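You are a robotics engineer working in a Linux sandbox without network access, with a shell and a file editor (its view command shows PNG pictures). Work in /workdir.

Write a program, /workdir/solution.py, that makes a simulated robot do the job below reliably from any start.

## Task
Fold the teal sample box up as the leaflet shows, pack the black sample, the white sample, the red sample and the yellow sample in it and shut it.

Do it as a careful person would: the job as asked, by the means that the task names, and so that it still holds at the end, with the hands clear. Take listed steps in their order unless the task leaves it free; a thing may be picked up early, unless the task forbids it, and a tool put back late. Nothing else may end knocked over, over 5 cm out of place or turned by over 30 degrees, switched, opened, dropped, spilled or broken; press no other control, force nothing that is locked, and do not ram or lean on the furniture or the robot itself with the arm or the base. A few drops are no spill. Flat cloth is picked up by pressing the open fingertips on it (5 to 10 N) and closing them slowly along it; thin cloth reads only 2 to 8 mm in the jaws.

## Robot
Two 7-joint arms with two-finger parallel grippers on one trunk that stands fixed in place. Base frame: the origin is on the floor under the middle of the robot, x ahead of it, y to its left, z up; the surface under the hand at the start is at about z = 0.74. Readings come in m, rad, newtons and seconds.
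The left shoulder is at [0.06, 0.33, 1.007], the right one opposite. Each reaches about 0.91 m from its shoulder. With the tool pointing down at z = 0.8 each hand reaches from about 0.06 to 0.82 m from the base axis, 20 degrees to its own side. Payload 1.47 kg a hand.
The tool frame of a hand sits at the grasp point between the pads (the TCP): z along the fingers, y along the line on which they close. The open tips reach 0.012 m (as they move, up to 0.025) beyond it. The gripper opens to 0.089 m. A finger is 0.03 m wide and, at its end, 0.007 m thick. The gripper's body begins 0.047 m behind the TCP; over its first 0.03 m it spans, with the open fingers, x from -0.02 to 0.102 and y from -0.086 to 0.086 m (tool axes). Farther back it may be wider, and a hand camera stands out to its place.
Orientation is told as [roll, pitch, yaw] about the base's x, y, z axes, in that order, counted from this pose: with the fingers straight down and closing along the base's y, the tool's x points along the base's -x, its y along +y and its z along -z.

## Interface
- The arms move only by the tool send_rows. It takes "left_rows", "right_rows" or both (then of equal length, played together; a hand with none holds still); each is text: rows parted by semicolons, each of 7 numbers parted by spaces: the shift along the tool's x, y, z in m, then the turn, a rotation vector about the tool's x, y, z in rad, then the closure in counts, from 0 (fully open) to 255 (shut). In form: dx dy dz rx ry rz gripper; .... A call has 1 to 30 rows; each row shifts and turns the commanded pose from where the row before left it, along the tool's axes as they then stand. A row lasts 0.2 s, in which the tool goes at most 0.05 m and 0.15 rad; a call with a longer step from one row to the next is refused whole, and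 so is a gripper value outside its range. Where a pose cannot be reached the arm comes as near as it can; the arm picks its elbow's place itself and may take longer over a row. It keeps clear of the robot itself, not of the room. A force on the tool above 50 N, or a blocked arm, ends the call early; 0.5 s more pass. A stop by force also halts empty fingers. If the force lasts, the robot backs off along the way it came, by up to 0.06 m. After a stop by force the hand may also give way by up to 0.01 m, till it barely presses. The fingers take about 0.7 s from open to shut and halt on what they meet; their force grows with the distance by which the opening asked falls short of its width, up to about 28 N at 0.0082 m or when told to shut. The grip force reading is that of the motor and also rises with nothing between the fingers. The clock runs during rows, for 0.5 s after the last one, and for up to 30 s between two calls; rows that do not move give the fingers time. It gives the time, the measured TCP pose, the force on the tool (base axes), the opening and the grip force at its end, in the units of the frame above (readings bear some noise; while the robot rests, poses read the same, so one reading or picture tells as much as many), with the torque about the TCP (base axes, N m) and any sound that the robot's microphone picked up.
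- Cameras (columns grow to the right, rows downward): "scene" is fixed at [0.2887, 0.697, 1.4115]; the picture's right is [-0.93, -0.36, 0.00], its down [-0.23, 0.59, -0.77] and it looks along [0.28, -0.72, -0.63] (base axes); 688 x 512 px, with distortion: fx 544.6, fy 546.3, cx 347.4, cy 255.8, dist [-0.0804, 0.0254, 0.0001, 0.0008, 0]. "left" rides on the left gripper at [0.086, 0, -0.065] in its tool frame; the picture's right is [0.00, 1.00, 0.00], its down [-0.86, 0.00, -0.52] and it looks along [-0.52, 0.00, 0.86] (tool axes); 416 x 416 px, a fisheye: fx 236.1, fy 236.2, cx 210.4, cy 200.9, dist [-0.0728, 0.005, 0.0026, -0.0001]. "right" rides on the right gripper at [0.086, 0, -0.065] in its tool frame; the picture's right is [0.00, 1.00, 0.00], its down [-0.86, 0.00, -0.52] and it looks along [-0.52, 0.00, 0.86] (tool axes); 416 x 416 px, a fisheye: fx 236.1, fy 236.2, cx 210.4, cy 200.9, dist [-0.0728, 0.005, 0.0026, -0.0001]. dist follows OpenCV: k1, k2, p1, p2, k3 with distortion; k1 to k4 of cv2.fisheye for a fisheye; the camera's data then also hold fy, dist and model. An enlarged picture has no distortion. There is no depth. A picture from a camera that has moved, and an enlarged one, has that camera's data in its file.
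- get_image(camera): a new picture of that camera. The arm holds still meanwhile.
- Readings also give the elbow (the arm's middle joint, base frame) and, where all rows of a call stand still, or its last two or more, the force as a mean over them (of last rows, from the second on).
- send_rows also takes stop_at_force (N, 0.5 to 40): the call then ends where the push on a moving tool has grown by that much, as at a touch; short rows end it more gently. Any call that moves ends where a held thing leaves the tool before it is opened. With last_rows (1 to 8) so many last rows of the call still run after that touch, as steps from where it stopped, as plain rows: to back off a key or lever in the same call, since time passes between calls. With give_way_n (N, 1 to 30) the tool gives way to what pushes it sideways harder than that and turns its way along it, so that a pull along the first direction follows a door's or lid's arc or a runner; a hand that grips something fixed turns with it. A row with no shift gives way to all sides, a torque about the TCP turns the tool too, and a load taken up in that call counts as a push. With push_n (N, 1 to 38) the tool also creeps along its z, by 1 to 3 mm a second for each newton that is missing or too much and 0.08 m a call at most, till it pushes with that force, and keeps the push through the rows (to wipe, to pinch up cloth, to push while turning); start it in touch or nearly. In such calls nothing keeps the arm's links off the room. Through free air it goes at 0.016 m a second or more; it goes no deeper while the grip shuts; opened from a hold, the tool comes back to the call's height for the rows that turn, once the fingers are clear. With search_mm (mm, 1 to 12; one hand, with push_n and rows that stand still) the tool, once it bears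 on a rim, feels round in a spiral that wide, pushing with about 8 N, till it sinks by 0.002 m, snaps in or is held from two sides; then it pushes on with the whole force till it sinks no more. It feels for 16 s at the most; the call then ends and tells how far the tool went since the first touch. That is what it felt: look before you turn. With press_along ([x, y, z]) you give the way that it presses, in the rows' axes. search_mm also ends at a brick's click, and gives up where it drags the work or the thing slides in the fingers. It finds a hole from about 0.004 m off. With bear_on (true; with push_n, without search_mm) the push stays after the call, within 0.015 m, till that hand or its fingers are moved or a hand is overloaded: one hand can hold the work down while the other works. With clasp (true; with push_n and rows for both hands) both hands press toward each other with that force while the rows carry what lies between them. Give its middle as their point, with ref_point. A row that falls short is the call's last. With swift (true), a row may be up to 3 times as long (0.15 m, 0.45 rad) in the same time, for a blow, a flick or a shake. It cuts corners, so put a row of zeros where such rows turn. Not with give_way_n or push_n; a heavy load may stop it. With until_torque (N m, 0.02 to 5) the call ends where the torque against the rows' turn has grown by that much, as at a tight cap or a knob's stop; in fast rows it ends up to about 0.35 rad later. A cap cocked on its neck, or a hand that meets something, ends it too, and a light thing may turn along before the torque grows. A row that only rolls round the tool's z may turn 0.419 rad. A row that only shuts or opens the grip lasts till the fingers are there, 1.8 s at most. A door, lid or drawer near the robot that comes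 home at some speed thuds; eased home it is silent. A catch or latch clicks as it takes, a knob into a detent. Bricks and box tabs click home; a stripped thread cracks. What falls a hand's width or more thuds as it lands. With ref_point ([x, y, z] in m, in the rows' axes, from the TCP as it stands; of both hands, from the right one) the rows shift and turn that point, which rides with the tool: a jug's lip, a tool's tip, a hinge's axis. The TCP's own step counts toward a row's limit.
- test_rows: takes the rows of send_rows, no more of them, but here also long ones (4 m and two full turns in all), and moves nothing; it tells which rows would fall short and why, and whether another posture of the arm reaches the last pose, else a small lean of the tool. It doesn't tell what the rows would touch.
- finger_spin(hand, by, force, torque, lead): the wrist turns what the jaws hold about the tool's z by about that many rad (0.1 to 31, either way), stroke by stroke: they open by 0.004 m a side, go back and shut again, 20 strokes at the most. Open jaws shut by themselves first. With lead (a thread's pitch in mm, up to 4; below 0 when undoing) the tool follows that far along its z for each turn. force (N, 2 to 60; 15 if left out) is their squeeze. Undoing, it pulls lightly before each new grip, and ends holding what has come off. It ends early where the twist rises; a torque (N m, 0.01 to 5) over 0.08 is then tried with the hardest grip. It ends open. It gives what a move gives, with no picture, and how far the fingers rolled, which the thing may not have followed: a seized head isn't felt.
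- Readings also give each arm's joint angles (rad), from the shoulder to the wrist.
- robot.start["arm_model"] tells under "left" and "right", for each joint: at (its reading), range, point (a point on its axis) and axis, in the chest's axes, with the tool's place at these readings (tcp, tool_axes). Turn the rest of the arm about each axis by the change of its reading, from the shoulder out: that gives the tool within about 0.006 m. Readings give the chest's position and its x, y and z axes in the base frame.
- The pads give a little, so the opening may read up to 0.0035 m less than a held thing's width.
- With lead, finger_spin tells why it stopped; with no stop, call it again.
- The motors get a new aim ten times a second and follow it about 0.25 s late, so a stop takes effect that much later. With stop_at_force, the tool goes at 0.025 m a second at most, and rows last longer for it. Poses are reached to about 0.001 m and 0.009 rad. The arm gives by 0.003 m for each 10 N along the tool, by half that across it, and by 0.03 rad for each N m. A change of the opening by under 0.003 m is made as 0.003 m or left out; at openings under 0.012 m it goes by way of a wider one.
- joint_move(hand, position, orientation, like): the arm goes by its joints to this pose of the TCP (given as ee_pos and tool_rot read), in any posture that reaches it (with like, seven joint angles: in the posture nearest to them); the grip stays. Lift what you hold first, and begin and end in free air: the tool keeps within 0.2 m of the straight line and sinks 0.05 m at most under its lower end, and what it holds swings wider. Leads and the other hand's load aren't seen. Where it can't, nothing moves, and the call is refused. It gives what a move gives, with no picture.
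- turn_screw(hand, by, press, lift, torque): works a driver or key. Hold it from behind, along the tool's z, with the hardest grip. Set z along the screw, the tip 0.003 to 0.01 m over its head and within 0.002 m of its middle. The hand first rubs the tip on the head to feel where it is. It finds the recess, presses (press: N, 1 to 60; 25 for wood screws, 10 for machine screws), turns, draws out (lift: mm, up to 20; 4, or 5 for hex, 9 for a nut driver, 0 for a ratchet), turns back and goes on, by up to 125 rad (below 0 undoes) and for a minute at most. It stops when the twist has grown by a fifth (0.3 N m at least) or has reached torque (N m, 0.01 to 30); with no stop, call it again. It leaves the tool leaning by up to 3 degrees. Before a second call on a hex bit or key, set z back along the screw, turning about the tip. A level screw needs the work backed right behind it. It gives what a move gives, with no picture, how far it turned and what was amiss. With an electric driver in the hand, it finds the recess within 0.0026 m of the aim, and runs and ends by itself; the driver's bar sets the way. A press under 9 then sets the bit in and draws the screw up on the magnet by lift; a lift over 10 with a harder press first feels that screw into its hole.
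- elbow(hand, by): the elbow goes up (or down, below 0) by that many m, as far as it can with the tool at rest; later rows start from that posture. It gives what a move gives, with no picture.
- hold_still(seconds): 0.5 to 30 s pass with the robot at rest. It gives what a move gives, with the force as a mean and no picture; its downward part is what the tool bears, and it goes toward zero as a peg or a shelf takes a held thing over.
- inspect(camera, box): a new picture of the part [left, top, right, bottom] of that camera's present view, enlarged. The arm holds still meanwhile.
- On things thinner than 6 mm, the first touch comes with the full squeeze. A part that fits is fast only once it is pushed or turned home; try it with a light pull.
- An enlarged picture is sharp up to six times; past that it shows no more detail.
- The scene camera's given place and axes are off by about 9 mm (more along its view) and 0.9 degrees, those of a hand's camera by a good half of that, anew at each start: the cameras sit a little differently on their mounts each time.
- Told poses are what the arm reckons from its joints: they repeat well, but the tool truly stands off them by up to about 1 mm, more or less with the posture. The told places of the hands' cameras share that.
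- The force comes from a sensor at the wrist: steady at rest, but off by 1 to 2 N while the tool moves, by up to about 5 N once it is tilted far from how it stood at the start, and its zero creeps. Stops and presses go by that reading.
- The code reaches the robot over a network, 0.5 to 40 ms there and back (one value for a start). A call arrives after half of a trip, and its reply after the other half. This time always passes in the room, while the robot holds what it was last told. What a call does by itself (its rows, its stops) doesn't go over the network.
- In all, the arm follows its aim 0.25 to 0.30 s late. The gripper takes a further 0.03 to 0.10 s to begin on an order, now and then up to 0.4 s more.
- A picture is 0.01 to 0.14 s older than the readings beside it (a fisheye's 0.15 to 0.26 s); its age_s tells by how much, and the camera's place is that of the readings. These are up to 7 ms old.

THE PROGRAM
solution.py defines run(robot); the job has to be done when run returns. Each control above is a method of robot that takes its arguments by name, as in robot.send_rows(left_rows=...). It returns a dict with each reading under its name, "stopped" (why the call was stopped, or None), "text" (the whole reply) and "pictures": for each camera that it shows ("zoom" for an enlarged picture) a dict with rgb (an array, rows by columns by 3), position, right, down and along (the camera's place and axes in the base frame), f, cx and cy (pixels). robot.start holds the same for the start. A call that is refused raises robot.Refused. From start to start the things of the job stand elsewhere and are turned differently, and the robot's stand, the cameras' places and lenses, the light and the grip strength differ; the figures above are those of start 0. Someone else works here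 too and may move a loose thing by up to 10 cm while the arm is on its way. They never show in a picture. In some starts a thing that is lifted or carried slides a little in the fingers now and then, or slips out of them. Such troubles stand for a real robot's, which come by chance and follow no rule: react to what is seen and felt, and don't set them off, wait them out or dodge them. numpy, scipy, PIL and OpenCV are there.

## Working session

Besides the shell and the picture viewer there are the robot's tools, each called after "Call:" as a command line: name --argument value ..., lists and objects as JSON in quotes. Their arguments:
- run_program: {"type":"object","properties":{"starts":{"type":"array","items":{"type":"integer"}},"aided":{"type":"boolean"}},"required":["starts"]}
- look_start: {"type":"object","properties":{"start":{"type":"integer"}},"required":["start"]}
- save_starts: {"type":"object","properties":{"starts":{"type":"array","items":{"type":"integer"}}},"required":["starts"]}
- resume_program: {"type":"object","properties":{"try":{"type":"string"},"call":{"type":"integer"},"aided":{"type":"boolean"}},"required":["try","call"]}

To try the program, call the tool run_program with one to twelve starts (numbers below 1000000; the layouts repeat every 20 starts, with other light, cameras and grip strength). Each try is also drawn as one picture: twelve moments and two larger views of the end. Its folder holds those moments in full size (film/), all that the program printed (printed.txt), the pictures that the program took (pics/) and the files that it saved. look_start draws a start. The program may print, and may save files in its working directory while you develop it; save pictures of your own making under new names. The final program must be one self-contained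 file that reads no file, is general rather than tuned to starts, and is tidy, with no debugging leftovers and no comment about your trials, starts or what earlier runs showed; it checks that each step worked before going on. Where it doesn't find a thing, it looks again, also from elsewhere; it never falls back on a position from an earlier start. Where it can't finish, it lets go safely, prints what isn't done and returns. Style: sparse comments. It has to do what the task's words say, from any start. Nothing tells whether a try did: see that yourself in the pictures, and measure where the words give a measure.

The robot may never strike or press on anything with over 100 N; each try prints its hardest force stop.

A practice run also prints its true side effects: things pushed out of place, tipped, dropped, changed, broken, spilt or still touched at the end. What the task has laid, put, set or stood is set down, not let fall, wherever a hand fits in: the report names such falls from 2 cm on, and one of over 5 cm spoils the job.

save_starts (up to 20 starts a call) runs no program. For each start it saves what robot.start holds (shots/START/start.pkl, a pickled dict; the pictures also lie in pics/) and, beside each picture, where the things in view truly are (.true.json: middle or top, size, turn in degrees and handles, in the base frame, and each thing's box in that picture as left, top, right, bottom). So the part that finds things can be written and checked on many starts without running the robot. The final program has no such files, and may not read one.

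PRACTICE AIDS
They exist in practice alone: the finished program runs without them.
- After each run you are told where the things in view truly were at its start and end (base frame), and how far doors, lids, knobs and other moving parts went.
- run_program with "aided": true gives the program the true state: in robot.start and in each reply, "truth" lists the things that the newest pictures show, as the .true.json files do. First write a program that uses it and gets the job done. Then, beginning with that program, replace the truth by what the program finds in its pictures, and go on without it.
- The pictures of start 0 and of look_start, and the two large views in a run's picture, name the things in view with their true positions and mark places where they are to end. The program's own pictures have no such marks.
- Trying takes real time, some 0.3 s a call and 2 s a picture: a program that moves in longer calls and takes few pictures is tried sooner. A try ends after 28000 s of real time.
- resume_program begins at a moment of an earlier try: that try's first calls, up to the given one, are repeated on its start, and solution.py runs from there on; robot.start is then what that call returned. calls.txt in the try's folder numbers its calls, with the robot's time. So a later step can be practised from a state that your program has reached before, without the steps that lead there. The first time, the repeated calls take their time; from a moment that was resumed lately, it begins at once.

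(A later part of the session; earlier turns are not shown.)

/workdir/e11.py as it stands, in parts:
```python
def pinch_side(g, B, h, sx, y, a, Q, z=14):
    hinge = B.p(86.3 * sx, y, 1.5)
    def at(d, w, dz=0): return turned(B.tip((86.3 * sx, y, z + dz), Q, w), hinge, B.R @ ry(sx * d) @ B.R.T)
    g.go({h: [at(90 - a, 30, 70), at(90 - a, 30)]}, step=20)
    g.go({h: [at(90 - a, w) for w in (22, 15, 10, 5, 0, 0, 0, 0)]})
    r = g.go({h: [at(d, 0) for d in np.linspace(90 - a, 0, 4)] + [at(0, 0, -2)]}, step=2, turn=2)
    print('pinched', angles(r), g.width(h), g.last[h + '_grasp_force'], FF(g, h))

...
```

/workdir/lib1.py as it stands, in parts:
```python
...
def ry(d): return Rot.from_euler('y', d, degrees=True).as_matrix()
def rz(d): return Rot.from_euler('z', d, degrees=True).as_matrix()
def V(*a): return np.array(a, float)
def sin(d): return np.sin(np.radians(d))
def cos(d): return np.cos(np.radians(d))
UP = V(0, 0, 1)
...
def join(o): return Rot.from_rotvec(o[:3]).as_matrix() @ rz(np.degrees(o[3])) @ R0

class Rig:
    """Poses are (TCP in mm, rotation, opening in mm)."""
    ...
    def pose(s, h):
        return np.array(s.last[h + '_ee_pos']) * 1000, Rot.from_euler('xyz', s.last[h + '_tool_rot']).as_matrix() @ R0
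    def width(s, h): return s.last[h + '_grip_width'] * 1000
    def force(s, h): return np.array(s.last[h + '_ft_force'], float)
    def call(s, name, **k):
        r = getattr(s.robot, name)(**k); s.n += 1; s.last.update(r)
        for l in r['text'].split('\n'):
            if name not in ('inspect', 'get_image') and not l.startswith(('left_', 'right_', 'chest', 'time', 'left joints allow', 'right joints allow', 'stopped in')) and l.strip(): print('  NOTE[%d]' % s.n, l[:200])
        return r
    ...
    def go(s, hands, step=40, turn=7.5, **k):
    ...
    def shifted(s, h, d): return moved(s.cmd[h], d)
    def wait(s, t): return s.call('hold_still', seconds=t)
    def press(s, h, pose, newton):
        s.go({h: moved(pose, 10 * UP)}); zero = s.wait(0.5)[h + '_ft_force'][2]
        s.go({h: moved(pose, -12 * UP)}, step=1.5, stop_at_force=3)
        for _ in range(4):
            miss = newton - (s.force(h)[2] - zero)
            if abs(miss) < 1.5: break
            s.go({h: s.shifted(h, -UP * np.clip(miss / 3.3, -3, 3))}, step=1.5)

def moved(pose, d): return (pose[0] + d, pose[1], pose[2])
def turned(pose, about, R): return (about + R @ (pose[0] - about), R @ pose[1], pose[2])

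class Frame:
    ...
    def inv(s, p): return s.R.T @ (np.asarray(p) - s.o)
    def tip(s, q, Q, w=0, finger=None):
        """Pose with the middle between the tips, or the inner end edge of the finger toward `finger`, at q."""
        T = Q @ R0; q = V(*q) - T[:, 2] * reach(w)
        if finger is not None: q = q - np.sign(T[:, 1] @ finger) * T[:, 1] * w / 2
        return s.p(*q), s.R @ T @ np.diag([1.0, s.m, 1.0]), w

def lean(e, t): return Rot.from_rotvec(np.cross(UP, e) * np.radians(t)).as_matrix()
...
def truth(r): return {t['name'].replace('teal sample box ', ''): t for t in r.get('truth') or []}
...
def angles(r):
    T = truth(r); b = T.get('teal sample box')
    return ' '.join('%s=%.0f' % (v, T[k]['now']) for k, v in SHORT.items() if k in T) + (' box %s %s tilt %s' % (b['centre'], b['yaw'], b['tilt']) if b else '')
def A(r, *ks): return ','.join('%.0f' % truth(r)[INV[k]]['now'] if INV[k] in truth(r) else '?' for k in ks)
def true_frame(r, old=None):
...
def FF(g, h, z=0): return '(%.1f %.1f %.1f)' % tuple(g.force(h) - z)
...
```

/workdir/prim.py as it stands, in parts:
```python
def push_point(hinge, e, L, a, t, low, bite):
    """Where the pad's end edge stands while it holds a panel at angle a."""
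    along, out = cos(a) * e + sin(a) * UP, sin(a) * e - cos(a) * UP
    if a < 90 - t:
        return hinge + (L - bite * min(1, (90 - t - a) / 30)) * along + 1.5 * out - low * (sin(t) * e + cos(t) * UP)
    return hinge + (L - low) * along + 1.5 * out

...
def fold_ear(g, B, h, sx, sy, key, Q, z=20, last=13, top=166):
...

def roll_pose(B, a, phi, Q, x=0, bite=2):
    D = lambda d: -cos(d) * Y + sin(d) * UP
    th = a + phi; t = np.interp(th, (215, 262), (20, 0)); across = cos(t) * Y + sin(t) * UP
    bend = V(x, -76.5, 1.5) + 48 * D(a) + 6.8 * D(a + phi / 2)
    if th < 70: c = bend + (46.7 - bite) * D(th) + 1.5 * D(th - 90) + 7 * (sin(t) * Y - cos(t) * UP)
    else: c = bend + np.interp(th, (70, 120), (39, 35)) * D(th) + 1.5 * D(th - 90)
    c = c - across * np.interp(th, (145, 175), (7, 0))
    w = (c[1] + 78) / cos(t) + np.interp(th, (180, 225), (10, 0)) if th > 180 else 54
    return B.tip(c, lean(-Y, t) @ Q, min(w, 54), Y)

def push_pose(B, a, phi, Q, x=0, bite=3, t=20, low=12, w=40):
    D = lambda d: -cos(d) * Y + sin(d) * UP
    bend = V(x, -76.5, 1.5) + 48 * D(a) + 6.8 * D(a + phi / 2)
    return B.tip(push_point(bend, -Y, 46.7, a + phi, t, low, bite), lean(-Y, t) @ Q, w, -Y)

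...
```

View /workdir/v/m.png

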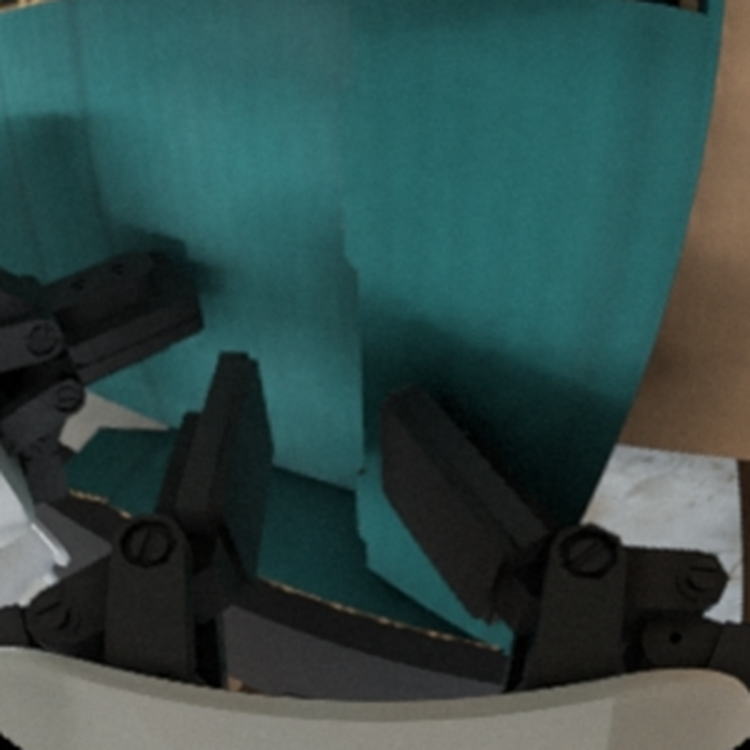

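```bash
cd /workdir
tail -1 runs/023_start7/calls.txt; python3 - <<'EOF'
s=open('prim.py').read()
i=s.index('def roll_pose'); j=s.index('def push_pose')
s=s[:i]+'''def roll_pose(B, a, phi, Q, x=0):
    D = lambda d: -cos(d) * Y + sin(d) * UP
    th = a + phi; t = np.interp(th, (195, 262), (40, 0)); across = cos(t) * Y + sin(t) * UP
    bend = V(x, -76.5, 1.5) + 48 * D(a) + 6.8 * D(a + min(phi, 90))
    c = bend + 35 * D(th) + 1.5 * D(th - 90) - across * np.interp(th, (125, 155), (7, 0))
    w = (c[1] + 78) / cos(t) + np.interp(th, (180, 215), (6, 0)) if th > 180 else 62
    return B.tip(c, lean(-Y, t) @ Q, min(w, 62), Y)

'''+s[j:]
open('prim.py','w').write(s)
EOF
cat > e13.py <<'EOF'
def run(robot):
    g = Rig(robot); B = true_frame(robot.start); L_, F_ = B.lid, B.front
    Q = rz(180); x = 0; z = 0
    def rep(s, z): print(s, A(g.last, 'FW', 'WT', 'IW'), A(g.last, 'LS', 'RS', 'LFE', 'RFE'), FF(g, F_, z), 'w%.1f/%.1f' % (g.width(F_), g.cmd[F_][2]), np.round(true_frame(g.last, B).o[:2] - B.o[:2]))
    g.go({F_: [push_pose(B, *q, Q, x) for q in ((90, 120), (85, 105), (80, 90), (70, 75), (60, 65), (50, 55), (42, 45))]}, step=6)
    g.go({F_: g.shifted(F_, V(0, -10, 50))}); rep('rest', z); print(g.n)
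    s0 = (45, 52)
    g.go({F_: [moved(roll_pose(B, *s0, Q, x), V(0, -20, 40)), moved(roll_pose(B, *s0, Q, x), V(0, -20, 0))]}, step=20); z = g.force(F_)
    for s in ((55, 58), (75, 70), (90, 85), (90, 105), (90, 120), (90, 135), (90, 150), (90, 162), (90, 172), (90, 180)):
        r = g.go({F_: [roll_pose(B, *q, Q, x) for q in np.linspace(s0, s, 5)[1:]]}, step=4); s0 = s; rep(s, z)
        if s[1] in (70, 120, 162): g.call('get_image', camera='right')
    p, R, w = g.cmd[F_]
    r = g.go({F_: [(p, R, 0)]}); print(angles(r), g.width(F_), g.last[F_ + '_grasp_force'], g.n)
    r = g.go({F_: [(p, R, 40)] * 3}); r = g.go({F_: g.shifted(F_, 80 * UP)}, step=10); print(angles(r), g.n)
    g.call('get_image', camera='right')
EOF
cat lib1.py prim.py e13.py > solution.py
```

```text
120 290.1 s get_image
```

Call:
resume_program --try "runs/023_start7" --call 119 --aided true

```text
start 7: the program ran to its end; ended at 320 s after 20 calls; force stops 0; side effects: sample box is still touched; picture: runs/024_start7/film.png
truly, at the start (base frame, m): teal sample box middle [0.582, -0.102, 0.741], turned -1.0 degrees; black sample middle [0.731, 0.239, 0.761], turned -7.0 degrees; teal sample box inside top [0.582, -0.1, 0.743], turned -1.0 degrees; white sample middle [0.742, 0.334, 0.761], turned -7.0 degrees; red sample middle [0.716, -0.438, 0.761], turned 122.0 degrees; yellow sample middle [0.634, -0.489, 0.761], turned 122.0 degrees; teal sample box left lid wing middle [0.484, 0.098, 0.741], turned to 0.0 degrees (shut 90.0, open 0.0); teal sample box left back ear middle [0.473, -0.001, 0.741], turned to 0.0 degrees (shut 90.0, open 0.0); teal sample box lid middle [0.584, 0.094, 0.741], turned to 0.0 degrees (shut 90.0, open 0.0); teal sample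 box left front ear middle [0.471, -0.203, 0.741], turned to -0.0 degrees (shut 90.0, open 0.0); teal sample box back wall middle [0.583, -0.001, 0.741], turned to -0.0 degrees (shut 90.0, open 0.0); teal sample box lid flap middle [0.585, 0.185, 0.741], turned to 0.0 degrees (shut 90.0, open 0.0); teal sample box left side middle [0.472, -0.101, 0.741], turned to 0.0 degrees (shut 90.0, open 0.0); teal sample box inner wall middle [0.581, -0.257, 0.741], turned to 0.0 degrees (shut 90.0, open 0.0); teal sample box wall top middle [0.581, -0.23, 0.741], turned to -0.0 degrees (shut 90.0, open 0.0); teal sample box front wall middle [0.581, -0.203, 0.741], turned to -0.0 degrees (shut 90.0, open 0.0)
truly, at the end (base frame, m): teal sample box middle [0.44, -0.062, 0.741], turned -2.0 degrees; black sample middle [0.731, 0.239, 0.761], turned -7.0 degrees; teal sample box inside top [0.44, -0.06, 0.743], turned -2.0 degrees; white sample middle [0.742, 0.334, 0.761], turned -7.0 degrees; red sample middle [0.716, -0.438, 0.761], turned 122.0 degrees; yellow sample middle [0.634, -0.489, 0.761], turned 122.0 degrees; teal sample box back wall middle [0.443, 0.039, 0.741], turned to 0.0 degrees (shut 90.0, open 0.0); teal sample box inner wall middle [0.437, -0.147, 0.8], turned to 33.6 degrees (shut 90.0, open 0.0); teal sample box wall top middle [0.437, -0.167, 0.783], turned to 57.1 degrees (shut 90.0, open 0.0); teal sample box front wall middle [0.437, -0.153, 0.761], turned to 52.0 degrees (shut 90.0, open 0.0); teal sample box left side middle [0.353, -0.059, 0.766], turned to 90.2 degrees (shut 90.0, open 0.0); teal sample box left back ear middle [0.345, 0.039, 0.765], turned to -24.8 degrees (shut 90.0, open 0.0); teal sample box right side middle [0.526,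 -0.064, 0.766], turned to 90.0 degrees (shut 90.0, open 0.0); teal sample box left front ear middle [0.38, -0.134, 0.765], turned to 88.5 degrees (shut 90.0, open 0.0); teal sample box right front ear middle [0.495, -0.138, 0.766], turned to 87.4 degrees (shut 90.0, open 0.0); teal sample box right back ear middle [0.542, 0.032, 0.765], turned to -29.9 degrees (shut 90.0, open 0.0)
truly, parts that move: teal sample box left lid wing turns from 90 (shut) to 0 (open) degrees: 0 at the start, 0 to 0 on the way, 0 at the end; teal sample box left back ear turns from 90 (shut) to 0 (open) degrees: 0 at the start, -47 to 0.1 on the way, -24.8 at the end; teal sample box lid turns from 90 (shut) to 0 (open) degrees: 0 at the start, 0 to 0 on the way, -0 at the end; teal sample box left front ear turns from 90 (shut) to 0 (open) degrees: -0 at the start, -47.1 to 157.3 on the way, 88.5 at the end; teal sample box back wall turns from 90 (shut) to 0 (open) degrees: -0 at the start, -0 to -0 on the way, 0 at the end; teal sample box lid flap turns from 90 (shut) to 0 (open) degrees: 0 at the start, 0 to 0 on the way, 0 at the end; teal sample box left side turns from 90 (shut) to 0 (open) degrees: 0 at the start, 0 to 151.2 on the way, 90.2 at the end; teal sample box inner wall turns from 90 (shut) to 0 (open) degrees: 0 at the start, 0 to 63.6 on the way, 33.6 at the end
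rest 52,51,2 90,90,88,87 (-0.2 0.7 -0.2) w40.8/40.0 [0. 0.]
2
(55, 58) 57,52,2 90,90,88,88 (0.3 -0.3 0.3) w62.4/62.0 [0. 0.]
(75, 70) 80,62,2 90,90,89,89 (0.6 -0.9 0.6) w62.4/62.0 [0. 0.]
(90, 85) 90,82,5 90,90,90,90 (0.6 -1.4 1.7) w62.4/62.0 [0. 0.]
(90, 105) 90,96,7 90,90,90,90 (-0.7 -1.1 5.5) w60.7/58.9 [0. 0.]
(90, 120) 90,98,18 90,90,90,90 (1.1 0.9 4.5) w48.0/46.8 [0. 0.]
(90, 135) 90,98,33 90,90,90,90 (-0.1 0.7 4.5) w37.6/36.8 [0. 0.]
(90, 150) 90,98,50 90,90,90,90 (0.7 3.0 3.1) w29.3/27.8 [0. 0.]
(90, 162) 90,98,59 90,90,90,90 (0.3 4.8 3.8) w22.8/20.7 [0. 0.]
(90, 172) 89,97,61 90,90,90,90 (-0.1 6.5 6.3) w22.1/14.7 [ 0. -0.]
(90, 180) 89,96,63 90,90,90,90 (-1.6 8.0 9.0) w21.6/9.8 [ 0. -0.]
LS=90 RS=90 LFE=90 RFE=90 LBE=-25 RBE=-30 FW=89 WT=96 IW=64 BW=0 box [0.44, -0.062, 0.741] -2.0 tilt 0 21.6 18.7 17
LS=90 RS=90 LFE=88 RFE=87 LBE=-25 RBE=-30 FW=52 WT=57 IW=34 BW=0 box [0.44, -0.062, 0.741] -2.0 tilt 0 19
```

```bash
cd /workdir && cat > e14.py <<'EOF'
def run(robot):
    g = Rig(robot); B = true_frame(robot.start); L_, F_ = B.lid, B.front
    Q = rz(180); x = 0; z = 0
    def rep(s, z): print(s, A(g.last, 'FW', 'WT', 'IW'), A(g.last, 'LS', 'RS', 'LFE', 'RFE'), FF(g, F_, z), 'w%.1f/%.1f' % (g.width(F_), g.cmd[F_][2]), g.last[F_ + '_grasp_force'], truth(g.last).get('teal sample box', {}).get('tilt'))
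    rep('start', 0)
    for s, dz in (((90, 156), 1), ((90, 162), 3), ((90, 168), 5), ((90, 174), 7), ((90, 180), 8)):
        r = g.go({F_: moved(roll_pose(B, *s, Q, x), dz * UP)}, step=2); rep(s, z)
    p, R, w = g.cmd[F_]
    r = g.go({F_: [(p, R, 0)]}); rep('shut', z); g.call('get_image', camera='right')
    if A(r, 'IW') < '8' and len(A(r, 'IW')) == 2:
        for i in range(3): r = g.go({F_: g.shifted(F_, 2 * UP)}, step=1); rep('up', z)
    for i in range(3): r = g.go({F_: g.shifted(F_, -2 * UP)}, step=1); rep('down', z)
    p, R, w = g.cmd[F_]
    r = g.go({F_: [(p, R, 40)] * 3}); rep('open', z); r = g.go({F_: g.shifted(F_, 80 * UP)}, step=10); print(angles(r), g.n)
    g.call('get_image', camera='right')
EOF
cat lib1.py prim.py e14.py > solution.py
```

```text
(no output)
```

Call:
resume_program --try "runs/024_start7" --call 131 --aided true

```text
start 7: the program ran to its end; ended at 328 s after 16 calls; force stops 0; side effects: sample box is still touched; picture: runs/025_start7/film.png
truly, at the start (base frame, m): teal sample box middle [0.582, -0.102, 0.741], turned -1.0 degrees; black sample middle [0.731, 0.239, 0.761], turned -7.0 degrees; teal sample box inside top [0.582, -0.1, 0.743], turned -1.0 degrees; white sample middle [0.742, 0.334, 0.761], turned -7.0 degrees; red sample middle [0.716, -0.438, 0.761], turned 122.0 degrees; yellow sample middle [0.634, -0.489, 0.761], turned 122.0 degrees; teal sample box left lid wing middle [0.484, 0.098, 0.741], turned to 0.0 degrees (shut 90.0, open 0.0); teal sample box left back ear middle [0.473, -0.001, 0.741], turned to 0.0 degrees (shut 90.0, open 0.0); teal sample box lid middle [0.584, 0.094, 0.741], turned to 0.0 degrees (shut 90.0, open 0.0); teal sample box left front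 ear middle [0.471, -0.203, 0.741], turned to -0.0 degrees (shut 90.0, open 0.0); teal sample box back wall middle [0.583, -0.001, 0.741], turned to -0.0 degrees (shut 90.0, open 0.0); teal sample box lid flap middle [0.585, 0.185, 0.741], turned to 0.0 degrees (shut 90.0, open 0.0); teal sample box left side middle [0.472, -0.101, 0.741], turned to 0.0 degrees (shut 90.0, open 0.0); teal sample box inner wall middle [0.581, -0.257, 0.741], turned to 0.0 degrees (shut 90.0, open 0.0); teal sample box wall top middle [0.581, -0.23, 0.741], turned to -0.0 degrees (shut 90.0, open 0.0); teal sample box front wall middle [0.581, -0.203, 0.741], turned to -0.0 degrees (shut 90.0, open 0.0)
truly, at the end (base frame, m): teal sample box middle [0.439, -0.064, 0.741], turned -2.0 degrees; black sample middle [0.731, 0.239, 0.761], turned -7.0 degrees; teal sample box inside top [0.439, -0.062, 0.743], turned -2.0 degrees; white sample middle [0.742, 0.334, 0.761], turned -7.0 degrees; red sample middle [0.716, -0.438, 0.761], turned 122.0 degrees; yellow sample middle [0.634, -0.489, 0.761], turned 122.0 degrees; teal sample box back wall middle [0.443, 0.037, 0.742], turned to 0.1 degrees (shut 90.0, open 0.0); teal sample box inner wall middle [0.437, -0.146, 0.795], turned to 47.3 degrees (shut 90.0, open 0.0); teal sample box wall top middle [0.436, -0.169, 0.783], turned to 57.0 degrees (shut 90.0, open 0.0); teal sample box left side middle [0.353, -0.061, 0.766], turned to 90.2 degrees (shut 90.0, open 0.0); teal sample box left back ear middle [0.345, 0.037, 0.765], turned to -24.8 degrees (shut 90.0, open 0.0); teal sample box right side middle [0.526, -0.067, 0.766], turned to 90.0 degrees (shut 90.0, open 0.0); teal sample box front wall middle [0.436, -0.156, 0.761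], turned to 52.1 degrees (shut 90.0, open 0.0); teal sample box right back ear middle [0.542, 0.029, 0.765], turned to -29.9 degrees (shut 90.0, open 0.0); teal sample box right front ear middle [0.494, -0.14, 0.766], turned to 87.4 degrees (shut 90.0, open 0.0); teal sample box left front ear middle [0.38, -0.136, 0.765], turned to 88.5 degrees (shut 90.0, open 0.0)
truly, parts that move: teal sample box left lid wing turns from 90 (shut) to 0 (open) degrees: 0 at the start, 0 to 0 on the way, 0 at the end; teal sample box left back ear turns from 90 (shut) to 0 (open) degrees: 0 at the start, -24.8 to 0 on the way, -24.8 at the end; teal sample box lid turns from 90 (shut) to 0 (open) degrees: 0 at the start, 0 to 0 on the way, 0 at the end; teal sample box left front ear turns from 90 (shut) to 0 (open) degrees: -0 at the start, -0 to 91.3 on the way, 88.5 at the end; teal sample box back wall turns from 90 (shut) to 0 (open) degrees: -0 at the start, -0 to 2.6 on the way, 0.1 at the end; teal sample box lid flap turns from 90 (shut) to 0 (open) degrees: 0 at the start, 0 to 0 on the way, 0 at the end; teal sample box left side turns from 90 (shut) to 0 (open) degrees: 0 at the start, 0 to 90.2 on the way, 90.2 at the end; teal sample box inner wall turns from 90 (shut) to 0 (open) degrees: 0 at the start, 0 to 85.9 on the way, 47.3 at the end
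start 90,98,50 90,90,90,90 (0.2 3.5 2.7) w29.3/29.3 2.0 0
(90, 156) 90,98,55 90,90,90,90 (-0.2 3.7 1.0) w25.6/24.2 1.6 0
(90, 162) 90,97,60 90,90,90,90 (0.6 4.4 -0.5) w22.3/20.7 2.4 0
(90, 168) 89,97,62 90,90,90,90 (1.3 5.9 -0.5) w21.6/17.1 7.6 0
(90, 174) 89,96,63 90,90,90,90 (0.5 7.0 -2.8) w21.1/13.5 15.0 1
(90, 180) 89,94,66 90,90,90,90 (0.1 9.1 -4.1) w20.8/9.8 18.9 1
shut 89,94,67 90,90,90,90 (0.0 8.3 -3.8) w20.8/0.0 18.8 1
up 89,90,72 90,90,90,90 (0.7 7.0 -3.9) w19.9/0.0 16.8 1
up 89,86,77 90,90,90,90 (0.1 7.3 -4.9) w18.7/0.0 15.4 2
up 89,83,82 90,90,90,90 (0.2 7.3 -4.7) w18.0/0.0 13.0 3
down 89,82,85 90,90,90,90 (-0.5 5.1 -3.5) w17.3/0.0 19.9 2
down 89,81,85 90,90,90,90 (-0.3 5.0 -3.2) w17.3/0.0 19.5 1
down 89,81,86 90,90,90,90 (-0.6 3.6 -1.8) w17.3/0.0 20.4 1
open 87,80,66 90,90,90,89 (0.2 0.5 0.9) w40.4/40.0 1.2 0
LS=90 RS=90 LFE=88 RFE=87 LBE=-25 RBE=-30 FW=52 WT=57 IW=47 BW=0 box [0.439, -0.064, 0.741] -2.0 tilt 0 15
```

```bash
cd /workdir && cat > e15.py <<'EOF'
def D_(d): return -cos(d) * Y + sin(d) * UP
def roll2(B, th, t, r, Q, x=0, gap=0):
    across = cos(t) * Y + sin(t) * UP
    c = V(x, -76.5, 49.5) + 6.8 * D_(185) + r * D_(th) + 1.5 * D_(th - 90)
    w = (c[1] + 78) / cos(t) if t > 0 else (c - V(x, -78, 50)) @ across
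    return B.tip(c, lean(-Y, t) @ Q, w + gap, Y)
def run(robot):
    g = Rig(robot); B = true_frame(robot.start); L_, F_ = B.lid, B.front
    Q = rz(180); x = 0; z = 0
    def rep(s, z=0): print(s, A(g.last, 'FW', 'WT', 'IW'), A(g.last, 'LS', 'RS', 'LFE', 'RFE'), FF(g, F_, z), 'w%.1f/%.1f' % (g.width(F_), g.cmd[F_][2]), g.last[F_ + '_grasp_force'], truth(g.last).get('teal sample box', {}).get('tilt'), np.round(true_frame(g.last, B).o[:2] - B.o[:2]))
    rep('start', 0)
    for s in ((225, 15, 37), (235, 2, 40), (245, -8, 42)):
        r = g.go({F_: roll2(B, *s, Q)}, step=2, turn=3); rep(s, z)
    for s in ((252, -7, 42), (258, -4, 42), (264, -1, 41), (270, 2, 41)):
        r = g.go({F_: roll2(B, *s, Q)}, step=1.5, turn=1); rep(s, z)
    p, R, w = g.cmd[F_]
    r = g.go({F_: [(p, R, 0)]}); rep('shut', z); g.call('get_image', camera='right')
    for i in range(3):
        if g.width(F_) < 11.5: break
        for t in (-6, 4):
            p, R, w = roll2(B, 270, t, 41, Q); g.go({F_: (p, R, 0)}, turn=2); rep(t)
    p, R, w = g.cmd[F_]
    r = g.go({F_: [(p, R, 30)] * 3}); rep('open', z); r = g.go({F_: g.shifted(F_, 80 * UP)}, step=10); print(angles(r), g.n)
    g.call('get_image', camera='right')
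EOF
cat lib1.py prim.py e15.py > solution.py
```

```text
(no output)
```

Call:
resume_program --try "runs/024_start7" --call 129 --aided true

```text
start 7: the program ran to its end; ended at 329 s after 14 calls; force stops 0; side effects: sample box is still touched; picture: runs/026_start7/film.png
truly, at the start (base frame, m): teal sample box middle [0.582, -0.102, 0.741], turned -1.0 degrees; black sample middle [0.731, 0.239, 0.761], turned -7.0 degrees; teal sample box inside top [0.582, -0.1, 0.743], turned -1.0 degrees; white sample middle [0.742, 0.334, 0.761], turned -7.0 degrees; red sample middle [0.716, -0.438, 0.761], turned 122.0 degrees; yellow sample middle [0.634, -0.489, 0.761], turned 122.0 degrees; teal sample box left lid wing middle [0.484, 0.098, 0.741], turned to 0.0 degrees (shut 90.0, open 0.0); teal sample box left back ear middle [0.473, -0.001, 0.741], turned to 0.0 degrees (shut 90.0, open 0.0); teal sample box lid middle [0.584, 0.094, 0.741], turned to 0.0 degrees (shut 90.0, open 0.0); teal sample box left front ear middle [0.471, -0.203, 0.741], turned to -0.0 degrees (shut 90.0, open 0.0); teal sample box back wall middle [0.583, -0.001, 0.741], turned to -0.0 degrees (shut 90.0, open 0.0); teal sample box lid flap middle [0.585, 0.185, 0.741], turned to 0.0 degrees (shut 90.0, open 0.0); teal sample box left side middle [0.472, -0.101, 0.741], turned to 0.0 degrees (shut 90.0, open 0.0); teal sample box inner wall middle [0.581, -0.257, 0.741], turned to 0.0 degrees (shut 90.0, open 0.0); teal sample box wall top middle [0.581, -0.23, 0.741], turned to -0.0 degrees (shut 90.0, open 0.0); teal sample box front wall middle [0.581, -0.203, 0.741], turned to -0.0 degrees (shut 90.0, open 0.0)
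truly, at the end (base frame, m): teal sample box middle [0.44, -0.062, 0.741], turned -2.0 degrees; black sample middle [0.731, 0.239, 0.761], turned -7.0 degrees; teal sample box inside top [0.44, -0.06, 0.743], turned -2.0 degrees; white sample middle [0.742, 0.334, 0.761], turned -7.0 degrees; red sample middle [0.716, -0.438, 0.761], turned 122.0 degrees; yellow sample middle [0.634, -0.489, 0.761], turned 122.0 degrees; teal sample box back wall middle [0.443, 0.039, 0.741], turned to 0.0 degrees (shut 90.0, open 0.0); teal sample box wall top middle [0.438, -0.135, 0.79], turned to 79.2 degrees (shut 90.0, open 0.0); teal sample box inner wall middle [0.438, -0.131, 0.767], turned to 99.8 degrees (shut 90.0, open 0.0); teal sample box front wall middle [0.438, -0.138, 0.766], turned to 89.5 degrees (shut 90.0, open 0.0); teal sample box left side middle [0.354, -0.059, 0.766], turned to 90.2 degrees (shut 90.0, open 0.0); teal sample box left front ear middle [0.381, -0.133, 0.765], turned to 89.6 degrees (shut 90.0, open 0.0); teal sample box right front ear middle [0.495, -0.137, 0.766], turned to 89.6 degrees (shut 90.0, open 0.0); teal sample box left back ear middle [0.345, 0.039, 0.765], turned to -24.8 degrees (shut 90.0, open 0.0); teal sample box right side middle [0.526, -0.064, 0.766], turned to 90.0 degrees (shut 90.0, open 0.0); teal sample box right back ear middle [0.543, 0.032, 0.765], turned to -29.9 degrees (shut 90.0, open 0.0)
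truly, parts that move: teal sample box left lid wing turns from 90 (shut) to 0 (open) degrees: 0 at the start, 0 to 0 on the way, 0 at the end; teal sample box left back ear turns from 90 (shut) to 0 (open) degrees: 0 at the start, -24.8 to 0 on the way, -24.8 at the end; teal sample box lid turns from 90 (shut) to 0 (open) degrees: 0 at the start, 0 to 0 on the way, -0 at the end; teal sample box left front ear turns from 90 (shut) to 0 (open) degrees: -0 at the start, -0 to 91.3 on the way, 89.6 at the end; teal sample box back wall turns from 90 (shut) to 0 (open) degrees: -0 at the start, -0 to -0 on the way, 0 at the end; teal sample box lid flap turns from 90 (shut) to 0 (open) degrees: 0 at the start, 0 to 0 on the way, 0 at the end; teal sample box left side turns from 90 (shut) to 0 (open) degrees: 0 at the start, 0 to 90.2 on the way, 90.2 at the end; teal sample box inner wall turns from 90 (shut) to 0 (open) degrees: 0 at the start, 0 to 106.4 on the way, 99.8 at the end
start 90,98,18 90,90,90,90 (0.6 1.2 4.2) w48.0/48.0 1.9 0 [0. 0.]
(225, 15, 37) 90,98,33 90,90,90,90 (-1.0 1.0 3.9) w37.9/36.7 1.2 0 [0. 0.]
(235, 2, 40) 90,98,46 90,90,90,90 (-0.5 1.2 3.6) w32.9/32.5 1.4 0 [0. 0.]
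(245, -8, 42) 90,98,55 90,90,90,90 (0.8 2.2 2.4) w32.9/32.5 1.2 0 [0. 0.]
(252, -7, 42) 90,98,58 90,90,90,90 (-0.6 3.9 5.2) w30.0/27.5 5.2 0 [0. 0.]
(258, -4, 42) 90,96,61 90,90,90,90 (-1.9 5.8 7.2) w27.6/21.3 9.7 0 [0. 0.]
(264, -1, 41) 89,85,79 90,90,90,90 (-2.6 3.7 8.1) w22.1/14.8 12.0 0 [ 0. -0.]
(270, 2, 41) 89,78,91 90,90,90,90 (-3.0 4.9 10.1) w17.5/9.8 11.5 0 [ 0. -0.]
shut 89,73,99 90,90,90,90 (-3.4 3.4 10.7) w14.9/0.0 20.3 0 [ 0. -0.]
-6 90,74,106 90,90,90,90 (-0.4 1.4 5.9) w12.4/0.0 19.3 0 [ 0. -0.]
4 90,74,105 90,90,90,90 (-0.8 3.1 8.9) w10.3/0.0 16.4 0 [ 0. -0.]
open 90,78,100 90,90,90,90 (0.0 0.4 -0.2) w30.0/30.0 0.1 0 [ 0. -0.]
LS=90 RS=90 LFE=90 RFE=90 LBE=-25 RBE=-30 FW=90 WT=79 IW=100 BW=0 box [0.44, -0.062, 0.741] -2.0 tilt 0 13
```

```bash
cd /workdir
tail -1 runs/026_start7/calls.txt; cat >> prim.py <<'EOF'

def edge_pose(B, c, e, t, cam=-1):
    """Shut fingers leaning t toward e, the end corner of their narrow side at c; cam: camera toward cam * e."""
    Q = lean(e, t) @ rz(np.degrees(np.arctan2(-cam * e[1], -cam * e[0])))
    return B.tip(c + 15 * (cos(t) * e - sin(t) * UP), Q)

def fold2(g, B, h, hinge, e, L, top, keys, holder=None, edge=0, tilt=0, t=20, low=8, bite=4, hold=0, back=35, cam=-1):
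    log = []
    def at(a, b=bite):
        lean_ = np.interp(a, (120, 160), (t, 12)) if top > 155 else t
        return edge_pose(B, push_point(hinge, e, L, a, lean_, np.interp(a, (20, 100), (low, 11)), b), e, lean_, cam)
    def tip_(pose, d): return turned(pose, B.p(edge, 0, 0), B.R @ ry(-d) @ B.R.T)
    g.go({h: moved(at(0, -12), 60 * UP)})
    if tilt:
        flat = g.cmd[holder]; r = g.go({holder: tip_(flat, tilt)}, turn=1); print('tilted', angles(r), FF(g, holder))
    g.go({h: tip_(at(0, -12), tilt)}, step=15); z = g.force(h)
    r = g.go({h: tip_(at(0), tilt)}, step=2); log.append('in:%s%s' % (A(r, *keys), FF(g, h, z)))
    a0 = 0
    if tilt:
        a0 = 24
        for f in (0.5, 1):
            r = g.go({h: tip_(at(a0 * f), tilt * (1 - f)), holder: moved(tip_(flat, tilt * (1 - f)), -2 * f * UP)}, step=1, turn=0.4); log.append('%.0f:%s%s' % (a0 * f, A(r, *keys), FF(g, h, z)))
        print('flat again', angles(r), FF(g, holder))
    for a in [a for a in (20, 45, 70, 100, 130, 155) if a0 + 5 < a < top] + [top]:
        r = g.go({h: [at(b) for b in np.linspace(a0, a, 5)[1:]]}, step=3); a0 = a; log.append('%d:%s%s' % (a, A(r, *keys), FF(g, h, z)))
    if hold: g.wait(hold)
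    r = g.go({h: [at(b) for b in np.arange(top - 10, back, -10)] + [at(back, -6), moved(at(back, -6), B.R @ (8 * e + 50 * UP))]}, step=8)
    print(keys, ' '.join(log), 'rest', A(r, *keys), g.n)
EOF
cat > e16.py <<'EOF'
def run(robot):
    g = Rig(robot); B = true_frame(robot.start); L_, F_ = B.lid, B.front; edge = 393.8
    g.go({F_: B.tip((0, -71, 80), rz(180))})
    g.press(F_, B.tip((0, -71, 52), rz(180)), 20); print('seat', angles(g.last), B.inv(g.pose(F_)[0]))
    g.go({F_: g.shifted(F_, 40 * UP)}, step=10); print('seat', angles(g.last))
    g.go({L_: [g.shifted(L_, 60 * UP), B.tip((0, 170, 100), rz(270))]}); B = true_frame(g.last)
    g.press(F_, B.tip((0, -30, 8), lean(-Y, 20) @ rz(90)), 20); B = true_frame(g.last)
    fold_ear(g, B, L_, -1, 1, 'LBE', rz(270), top=158); B = true_frame(g.last)
    fold_ear(g, B, L_, 1, 1, 'RBE', rz(270), top=158); B = true_frame(g.last)
    print(g.n, angles(g.last))
    g.go({L_: [g.shifted(L_, 30 * UP), B.tip((100, 260, 120), rz(270))]})
    g.go({F_: [g.shifted(F_, 90 * UP), B.tip((-32, 160, 98), lean(-Y, 25) @ rz(90), 88)]}); B = true_frame(g.last)
    g.press(F_, B.tip((-32, 160, 8), lean(-Y, 25) @ rz(90), 88), 22); B = true_frame(g.last); print(g.n, angles(g.last))
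    fold2(g, B, L_, V(82, 228, 1.5), X, 41, 100, ('RW',), F_, edge - B.o[0], 5.5)
    g.go({L_: g.shifted(L_, V(0, 30, 30)), F_: g.shifted(F_, 20 * UP)}, step=10); B = true_frame(g.last)
    g.press(F_, B.tip((0, 160, 8), lean(-Y, 25) @ rz(90)), 22); B = true_frame(g.last)
    fold2(g, B, L_, V(-82, 228, 1.5), -X, 41, 100, ('LW',)); B = true_frame(g.last)
    fold2(g, B, L_, V(-59, 267.7, 1.5), Y, 41, 172, ('FL', 'LW'), hold=10, back=85, cam=1)
    print(angles(g.last)); g.call('get_image', camera='left')
EOF
cat lib1.py prim.py e16.py > solution.py
```

```text
143 328.7 s get_image
```

Call:
resume_program --try "runs/026_start7" --call 142 --aided true

```text
start 7: the program ran to its end; ended at 504 s after 83 calls; force stops 3, the hardest at 58 N; side effects: sample box lid is still touched; picture: runs/027_start7/film.png
truly, at the start (base frame, m): teal sample box middle [0.582, -0.102, 0.741], turned -1.0 degrees; black sample middle [0.731, 0.239, 0.761], turned -7.0 degrees; teal sample box inside top [0.582, -0.1, 0.743], turned -1.0 degrees; white sample middle [0.742, 0.334, 0.761], turned -7.0 degrees; red sample middle [0.716, -0.438, 0.761], turned 122.0 degrees; yellow sample middle [0.634, -0.489, 0.761], turned 122.0 degrees; teal sample box left lid wing middle [0.484, 0.098, 0.741], turned to 0.0 degrees (shut 90.0, open 0.0); teal sample box left back ear middle [0.473, -0.001, 0.741], turned to 0.0 degrees (shut 90.0, open 0.0); teal sample box lid middle [0.584, 0.094, 0.741], turned to 0.0 degrees (shut 90.0, open 0.0); teal sample box left front ear middle [0.471, -0.203, 0.741], turned to -0.0 degrees (shut 90.0, open 0.0); teal sample box back wall middle [0.583, -0.001, 0.741], turned to -0.0 degrees (shut 90.0, open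 0.0); teal sample box lid flap middle [0.585, 0.185, 0.741], turned to 0.0 degrees (shut 90.0, open 0.0); teal sample box left side middle [0.472, -0.101, 0.741], turned to 0.0 degrees (shut 90.0, open 0.0); teal sample box inner wall middle [0.581, -0.257, 0.741], turned to 0.0 degrees (shut 90.0, open 0.0); teal sample box wall top middle [0.581, -0.23, 0.741], turned to -0.0 degrees (shut 90.0, open 0.0); teal sample box front wall middle [0.581, -0.203, 0.741], turned to -0.0 degrees (shut 90.0, open 0.0)
truly, at the end (base frame, m): teal sample box middle [0.446, -0.058, 0.742], turned -2.0 degrees; black sample middle [0.731, 0.239, 0.761], turned -7.0 degrees; teal sample box inside top [0.446, -0.056, 0.743], turned -2.0 degrees; white sample middle [0.742, 0.334, 0.761], turned -7.0 degrees; red sample middle [0.716, -0.438, 0.761], turned 122.0 degrees; yellow sample middle [0.634, -0.489, 0.761], turned 122.0 degrees; teal sample box lid middle [0.452, 0.138, 0.741], turned to 0.0 degrees (shut 90.0, open 0.0); teal sample box back wall middle [0.449, 0.043, 0.741], turned to -0.0 degrees (shut 90.0, open 0.0); teal sample box left back ear middle [0.389, 0.019, 0.765], turned to 87.6 degrees (shut 90.0, open 0.0); teal sample box right back ear middle [0.508, 0.015, 0.765], turned to 86.7 degrees (shut 90.0, open 0.0); teal sample box left lid wing middle [0.357, 0.145, 0.754], turned to 41.0 degrees (shut 90.0, open 0.0); teal sample box right lid wing middle [0.548, 0.138, 0.753], turned to 40.3 degrees (shut 90.0, open 0.0); teal sample box lid flap middle [0.455, 0.229, 0.742], turned to 0.1 degrees (shut 90.0, open 0.0); teal sample box left side middle [0.36, -0.055, 0.766], turned to 90.2 degrees (shut 90.0, open 0.0); teal sample box right side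 middle [0.532, -0.06, 0.766], turned to 90.0 degrees (shut 90.0, open 0.0); teal sample box inner wall middle [0.444, -0.127, 0.766], turned to 89.5 degrees (shut 90.0, open 0.0)
truly, parts that move: teal sample box left lid wing turns from 90 (shut) to 0 (open) degrees: 0 at the start, -0.2 to 85.5 on the way, 41 at the end; teal sample box left back ear turns from 90 (shut) to 0 (open) degrees: 0 at the start, -24.8 to 158.4 on the way, 87.6 at the end; teal sample box lid turns from 90 (shut) to 0 (open) degrees: 0 at the start, 0 to 0.8 on the way, 0 at the end; teal sample box left front ear turns from 90 (shut) to 0 (open) degrees: -0 at the start, -0 to 90 on the way, 89.6 at the end; teal sample box back wall turns from 90 (shut) to 0 (open) degrees: -0 at the start, -0.1 to -0 on the way, -0 at the end; teal sample box lid flap turns from 90 (shut) to 0 (open) degrees: 0 at the start, 0 to 0.1 on the way, 0.1 at the end; teal sample box left side turns from 90 (shut) to 0 (open) degrees: 0 at the start, 0 to 90.2 on the way, 90.2 at the end; teal sample box inner wall turns from 90 (shut) to 0 (open) degrees: 0 at the start, 0 to 106.4 on the way, 89.5 at the end
=-30 FW=89 WT=90 IW=90 BW=0 LID=-0 box [0.44, -0.062, 0.741] -2.0 tilt 0
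LBE 45:44,90(-0.2 1.1 -0.4) 90:90,90(-0.2 0.9 0.0) 120:120,90(0.2 0.7 -0.1) 145:146,90(0.5 0.2 0.2) 158:158,90(0.5 0.1 0.0) w20.8 158 rest 88,90
RBE 45:44,90(0.7 0.9 -0.9) 90:89,90(0.6 0.9 -0.5) 120:119,90(-0.2 0.7 -0.2) 145:144,90(0.2 0.6 -0.3) 158:157,90(-0.2 0.5 -0.2) w20.4 157 rest 87,90
33 LS=90 RS=90 LFE=90 RFE=90 LBE=88 RBE=87 FW=89 WT=90 IW=90 BW=0 RW=0 box [0.442, -0.061, 0.741] -2.0 tilt 0
42 LS=90 RS=90 LFE=90 LBE=88 RBE=87 IW=90 BW=-0 LID=0 LW=0 RW=0 FL=0 box [0.441, -0.061, 0.742] -2.0 tilt 0
tilted LS=90 RS=90 LBE=88 RBE=87 BW=-0 LID=0 LW=0 RW=0 FL=0 box [0.441, -0.061, 0.745] -2.0 tilt 5 (-4.1 -0.8 15.4)
flat again LS=90 RS=90 LBE=88 RBE=87 BW=-0 LID=0 LW=0 RW=10 FL=0 box [0.443, -0.06, 0.743] -1.0 tilt 2 (-1.3 -1.3 17.7)
('RW',) in:0(5.7 1.3 0.1) 12:5(5.0 1.4 -0.1) 24:10(6.4 3.0 0.5) 45:20(8.7 3.5 -1.6) 70:57(4.8 2.0 0.5) 100:84(4.2 1.3 1.4) rest 40 53
  STOP stopped in row 5 (right hand): the held thing left the tool; the commanded pose is now the measured one
('LW',) in:-0(-2.5 0.4 0.3) 20:13(-3.3 0.9 -2.6) 45:30(-4.4 2.9 -2.4) 70:57(-3.8 1.1 -1.0) 100:86(-4.7 -0.2 2.1) rest 41 70
  NOTE[72] stops so far: 1, the hardest at 58 N
  STOP stopped in row 4 (left hand): the force on the tool passed its limit at 58 N (the readings are from after the stop); the commanded pose is now the mea
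  NOTE[73] stops so far: 2, the hardest at 58 N
  STOP stopped in row 8 (left hand): the force on the tool passed its limit at 57 N (the readings are from after the stop); the commanded pose is now the mea
  NOTE[74] stops so far: 3, the hardest at 58 N
  STOP stopped in row 7 (left hand): the force on the tool passed its limit at 55 N (the readings are from after the stop); the commanded pose is now the mea
  NOTE[75] stops so far: 3, the hardest at 58 N
  NOTE[76] stops so far: 3, the hardest at 58 N
  NOTE[77] stops so far: 3, the hardest at 58 N
  NOTE[78] stops so far: 3, the hardest at 58 N
  NOTE[79] stops so far: 3, the hardest at 58 N
  NOTE[80] stops so far: 3, the hardest at 58 N
  NOTE[81] stops so far: 3, the hardest at 58 N
  NOTE[82] stops so far: 3, the hardest at 58 N
('FL', 'LW') in:0,41(0.3 -1.5 0.1) 20:0,41(-0.6 -1.4 3.7) 45:0,41(0.3 -0.1 -1.8) 70:0,41(0.5 0.0 -1.6) 100:0,41(0.5 0.1 -1.9) 130:0,41(0.5 -0.1 -1.7) 155:0,41(0.6 0.0 -1.4) 172:0,41(-2.4 1.3 7.5) rest 0,41 82
LS=90 RS=90 LBE=88 RBE=87 IW=90 BW=-0 LID=0 LW=41 RW=40 FL=0 box [0.446, -0.058, 0.742] -2.0 tilt 0
```

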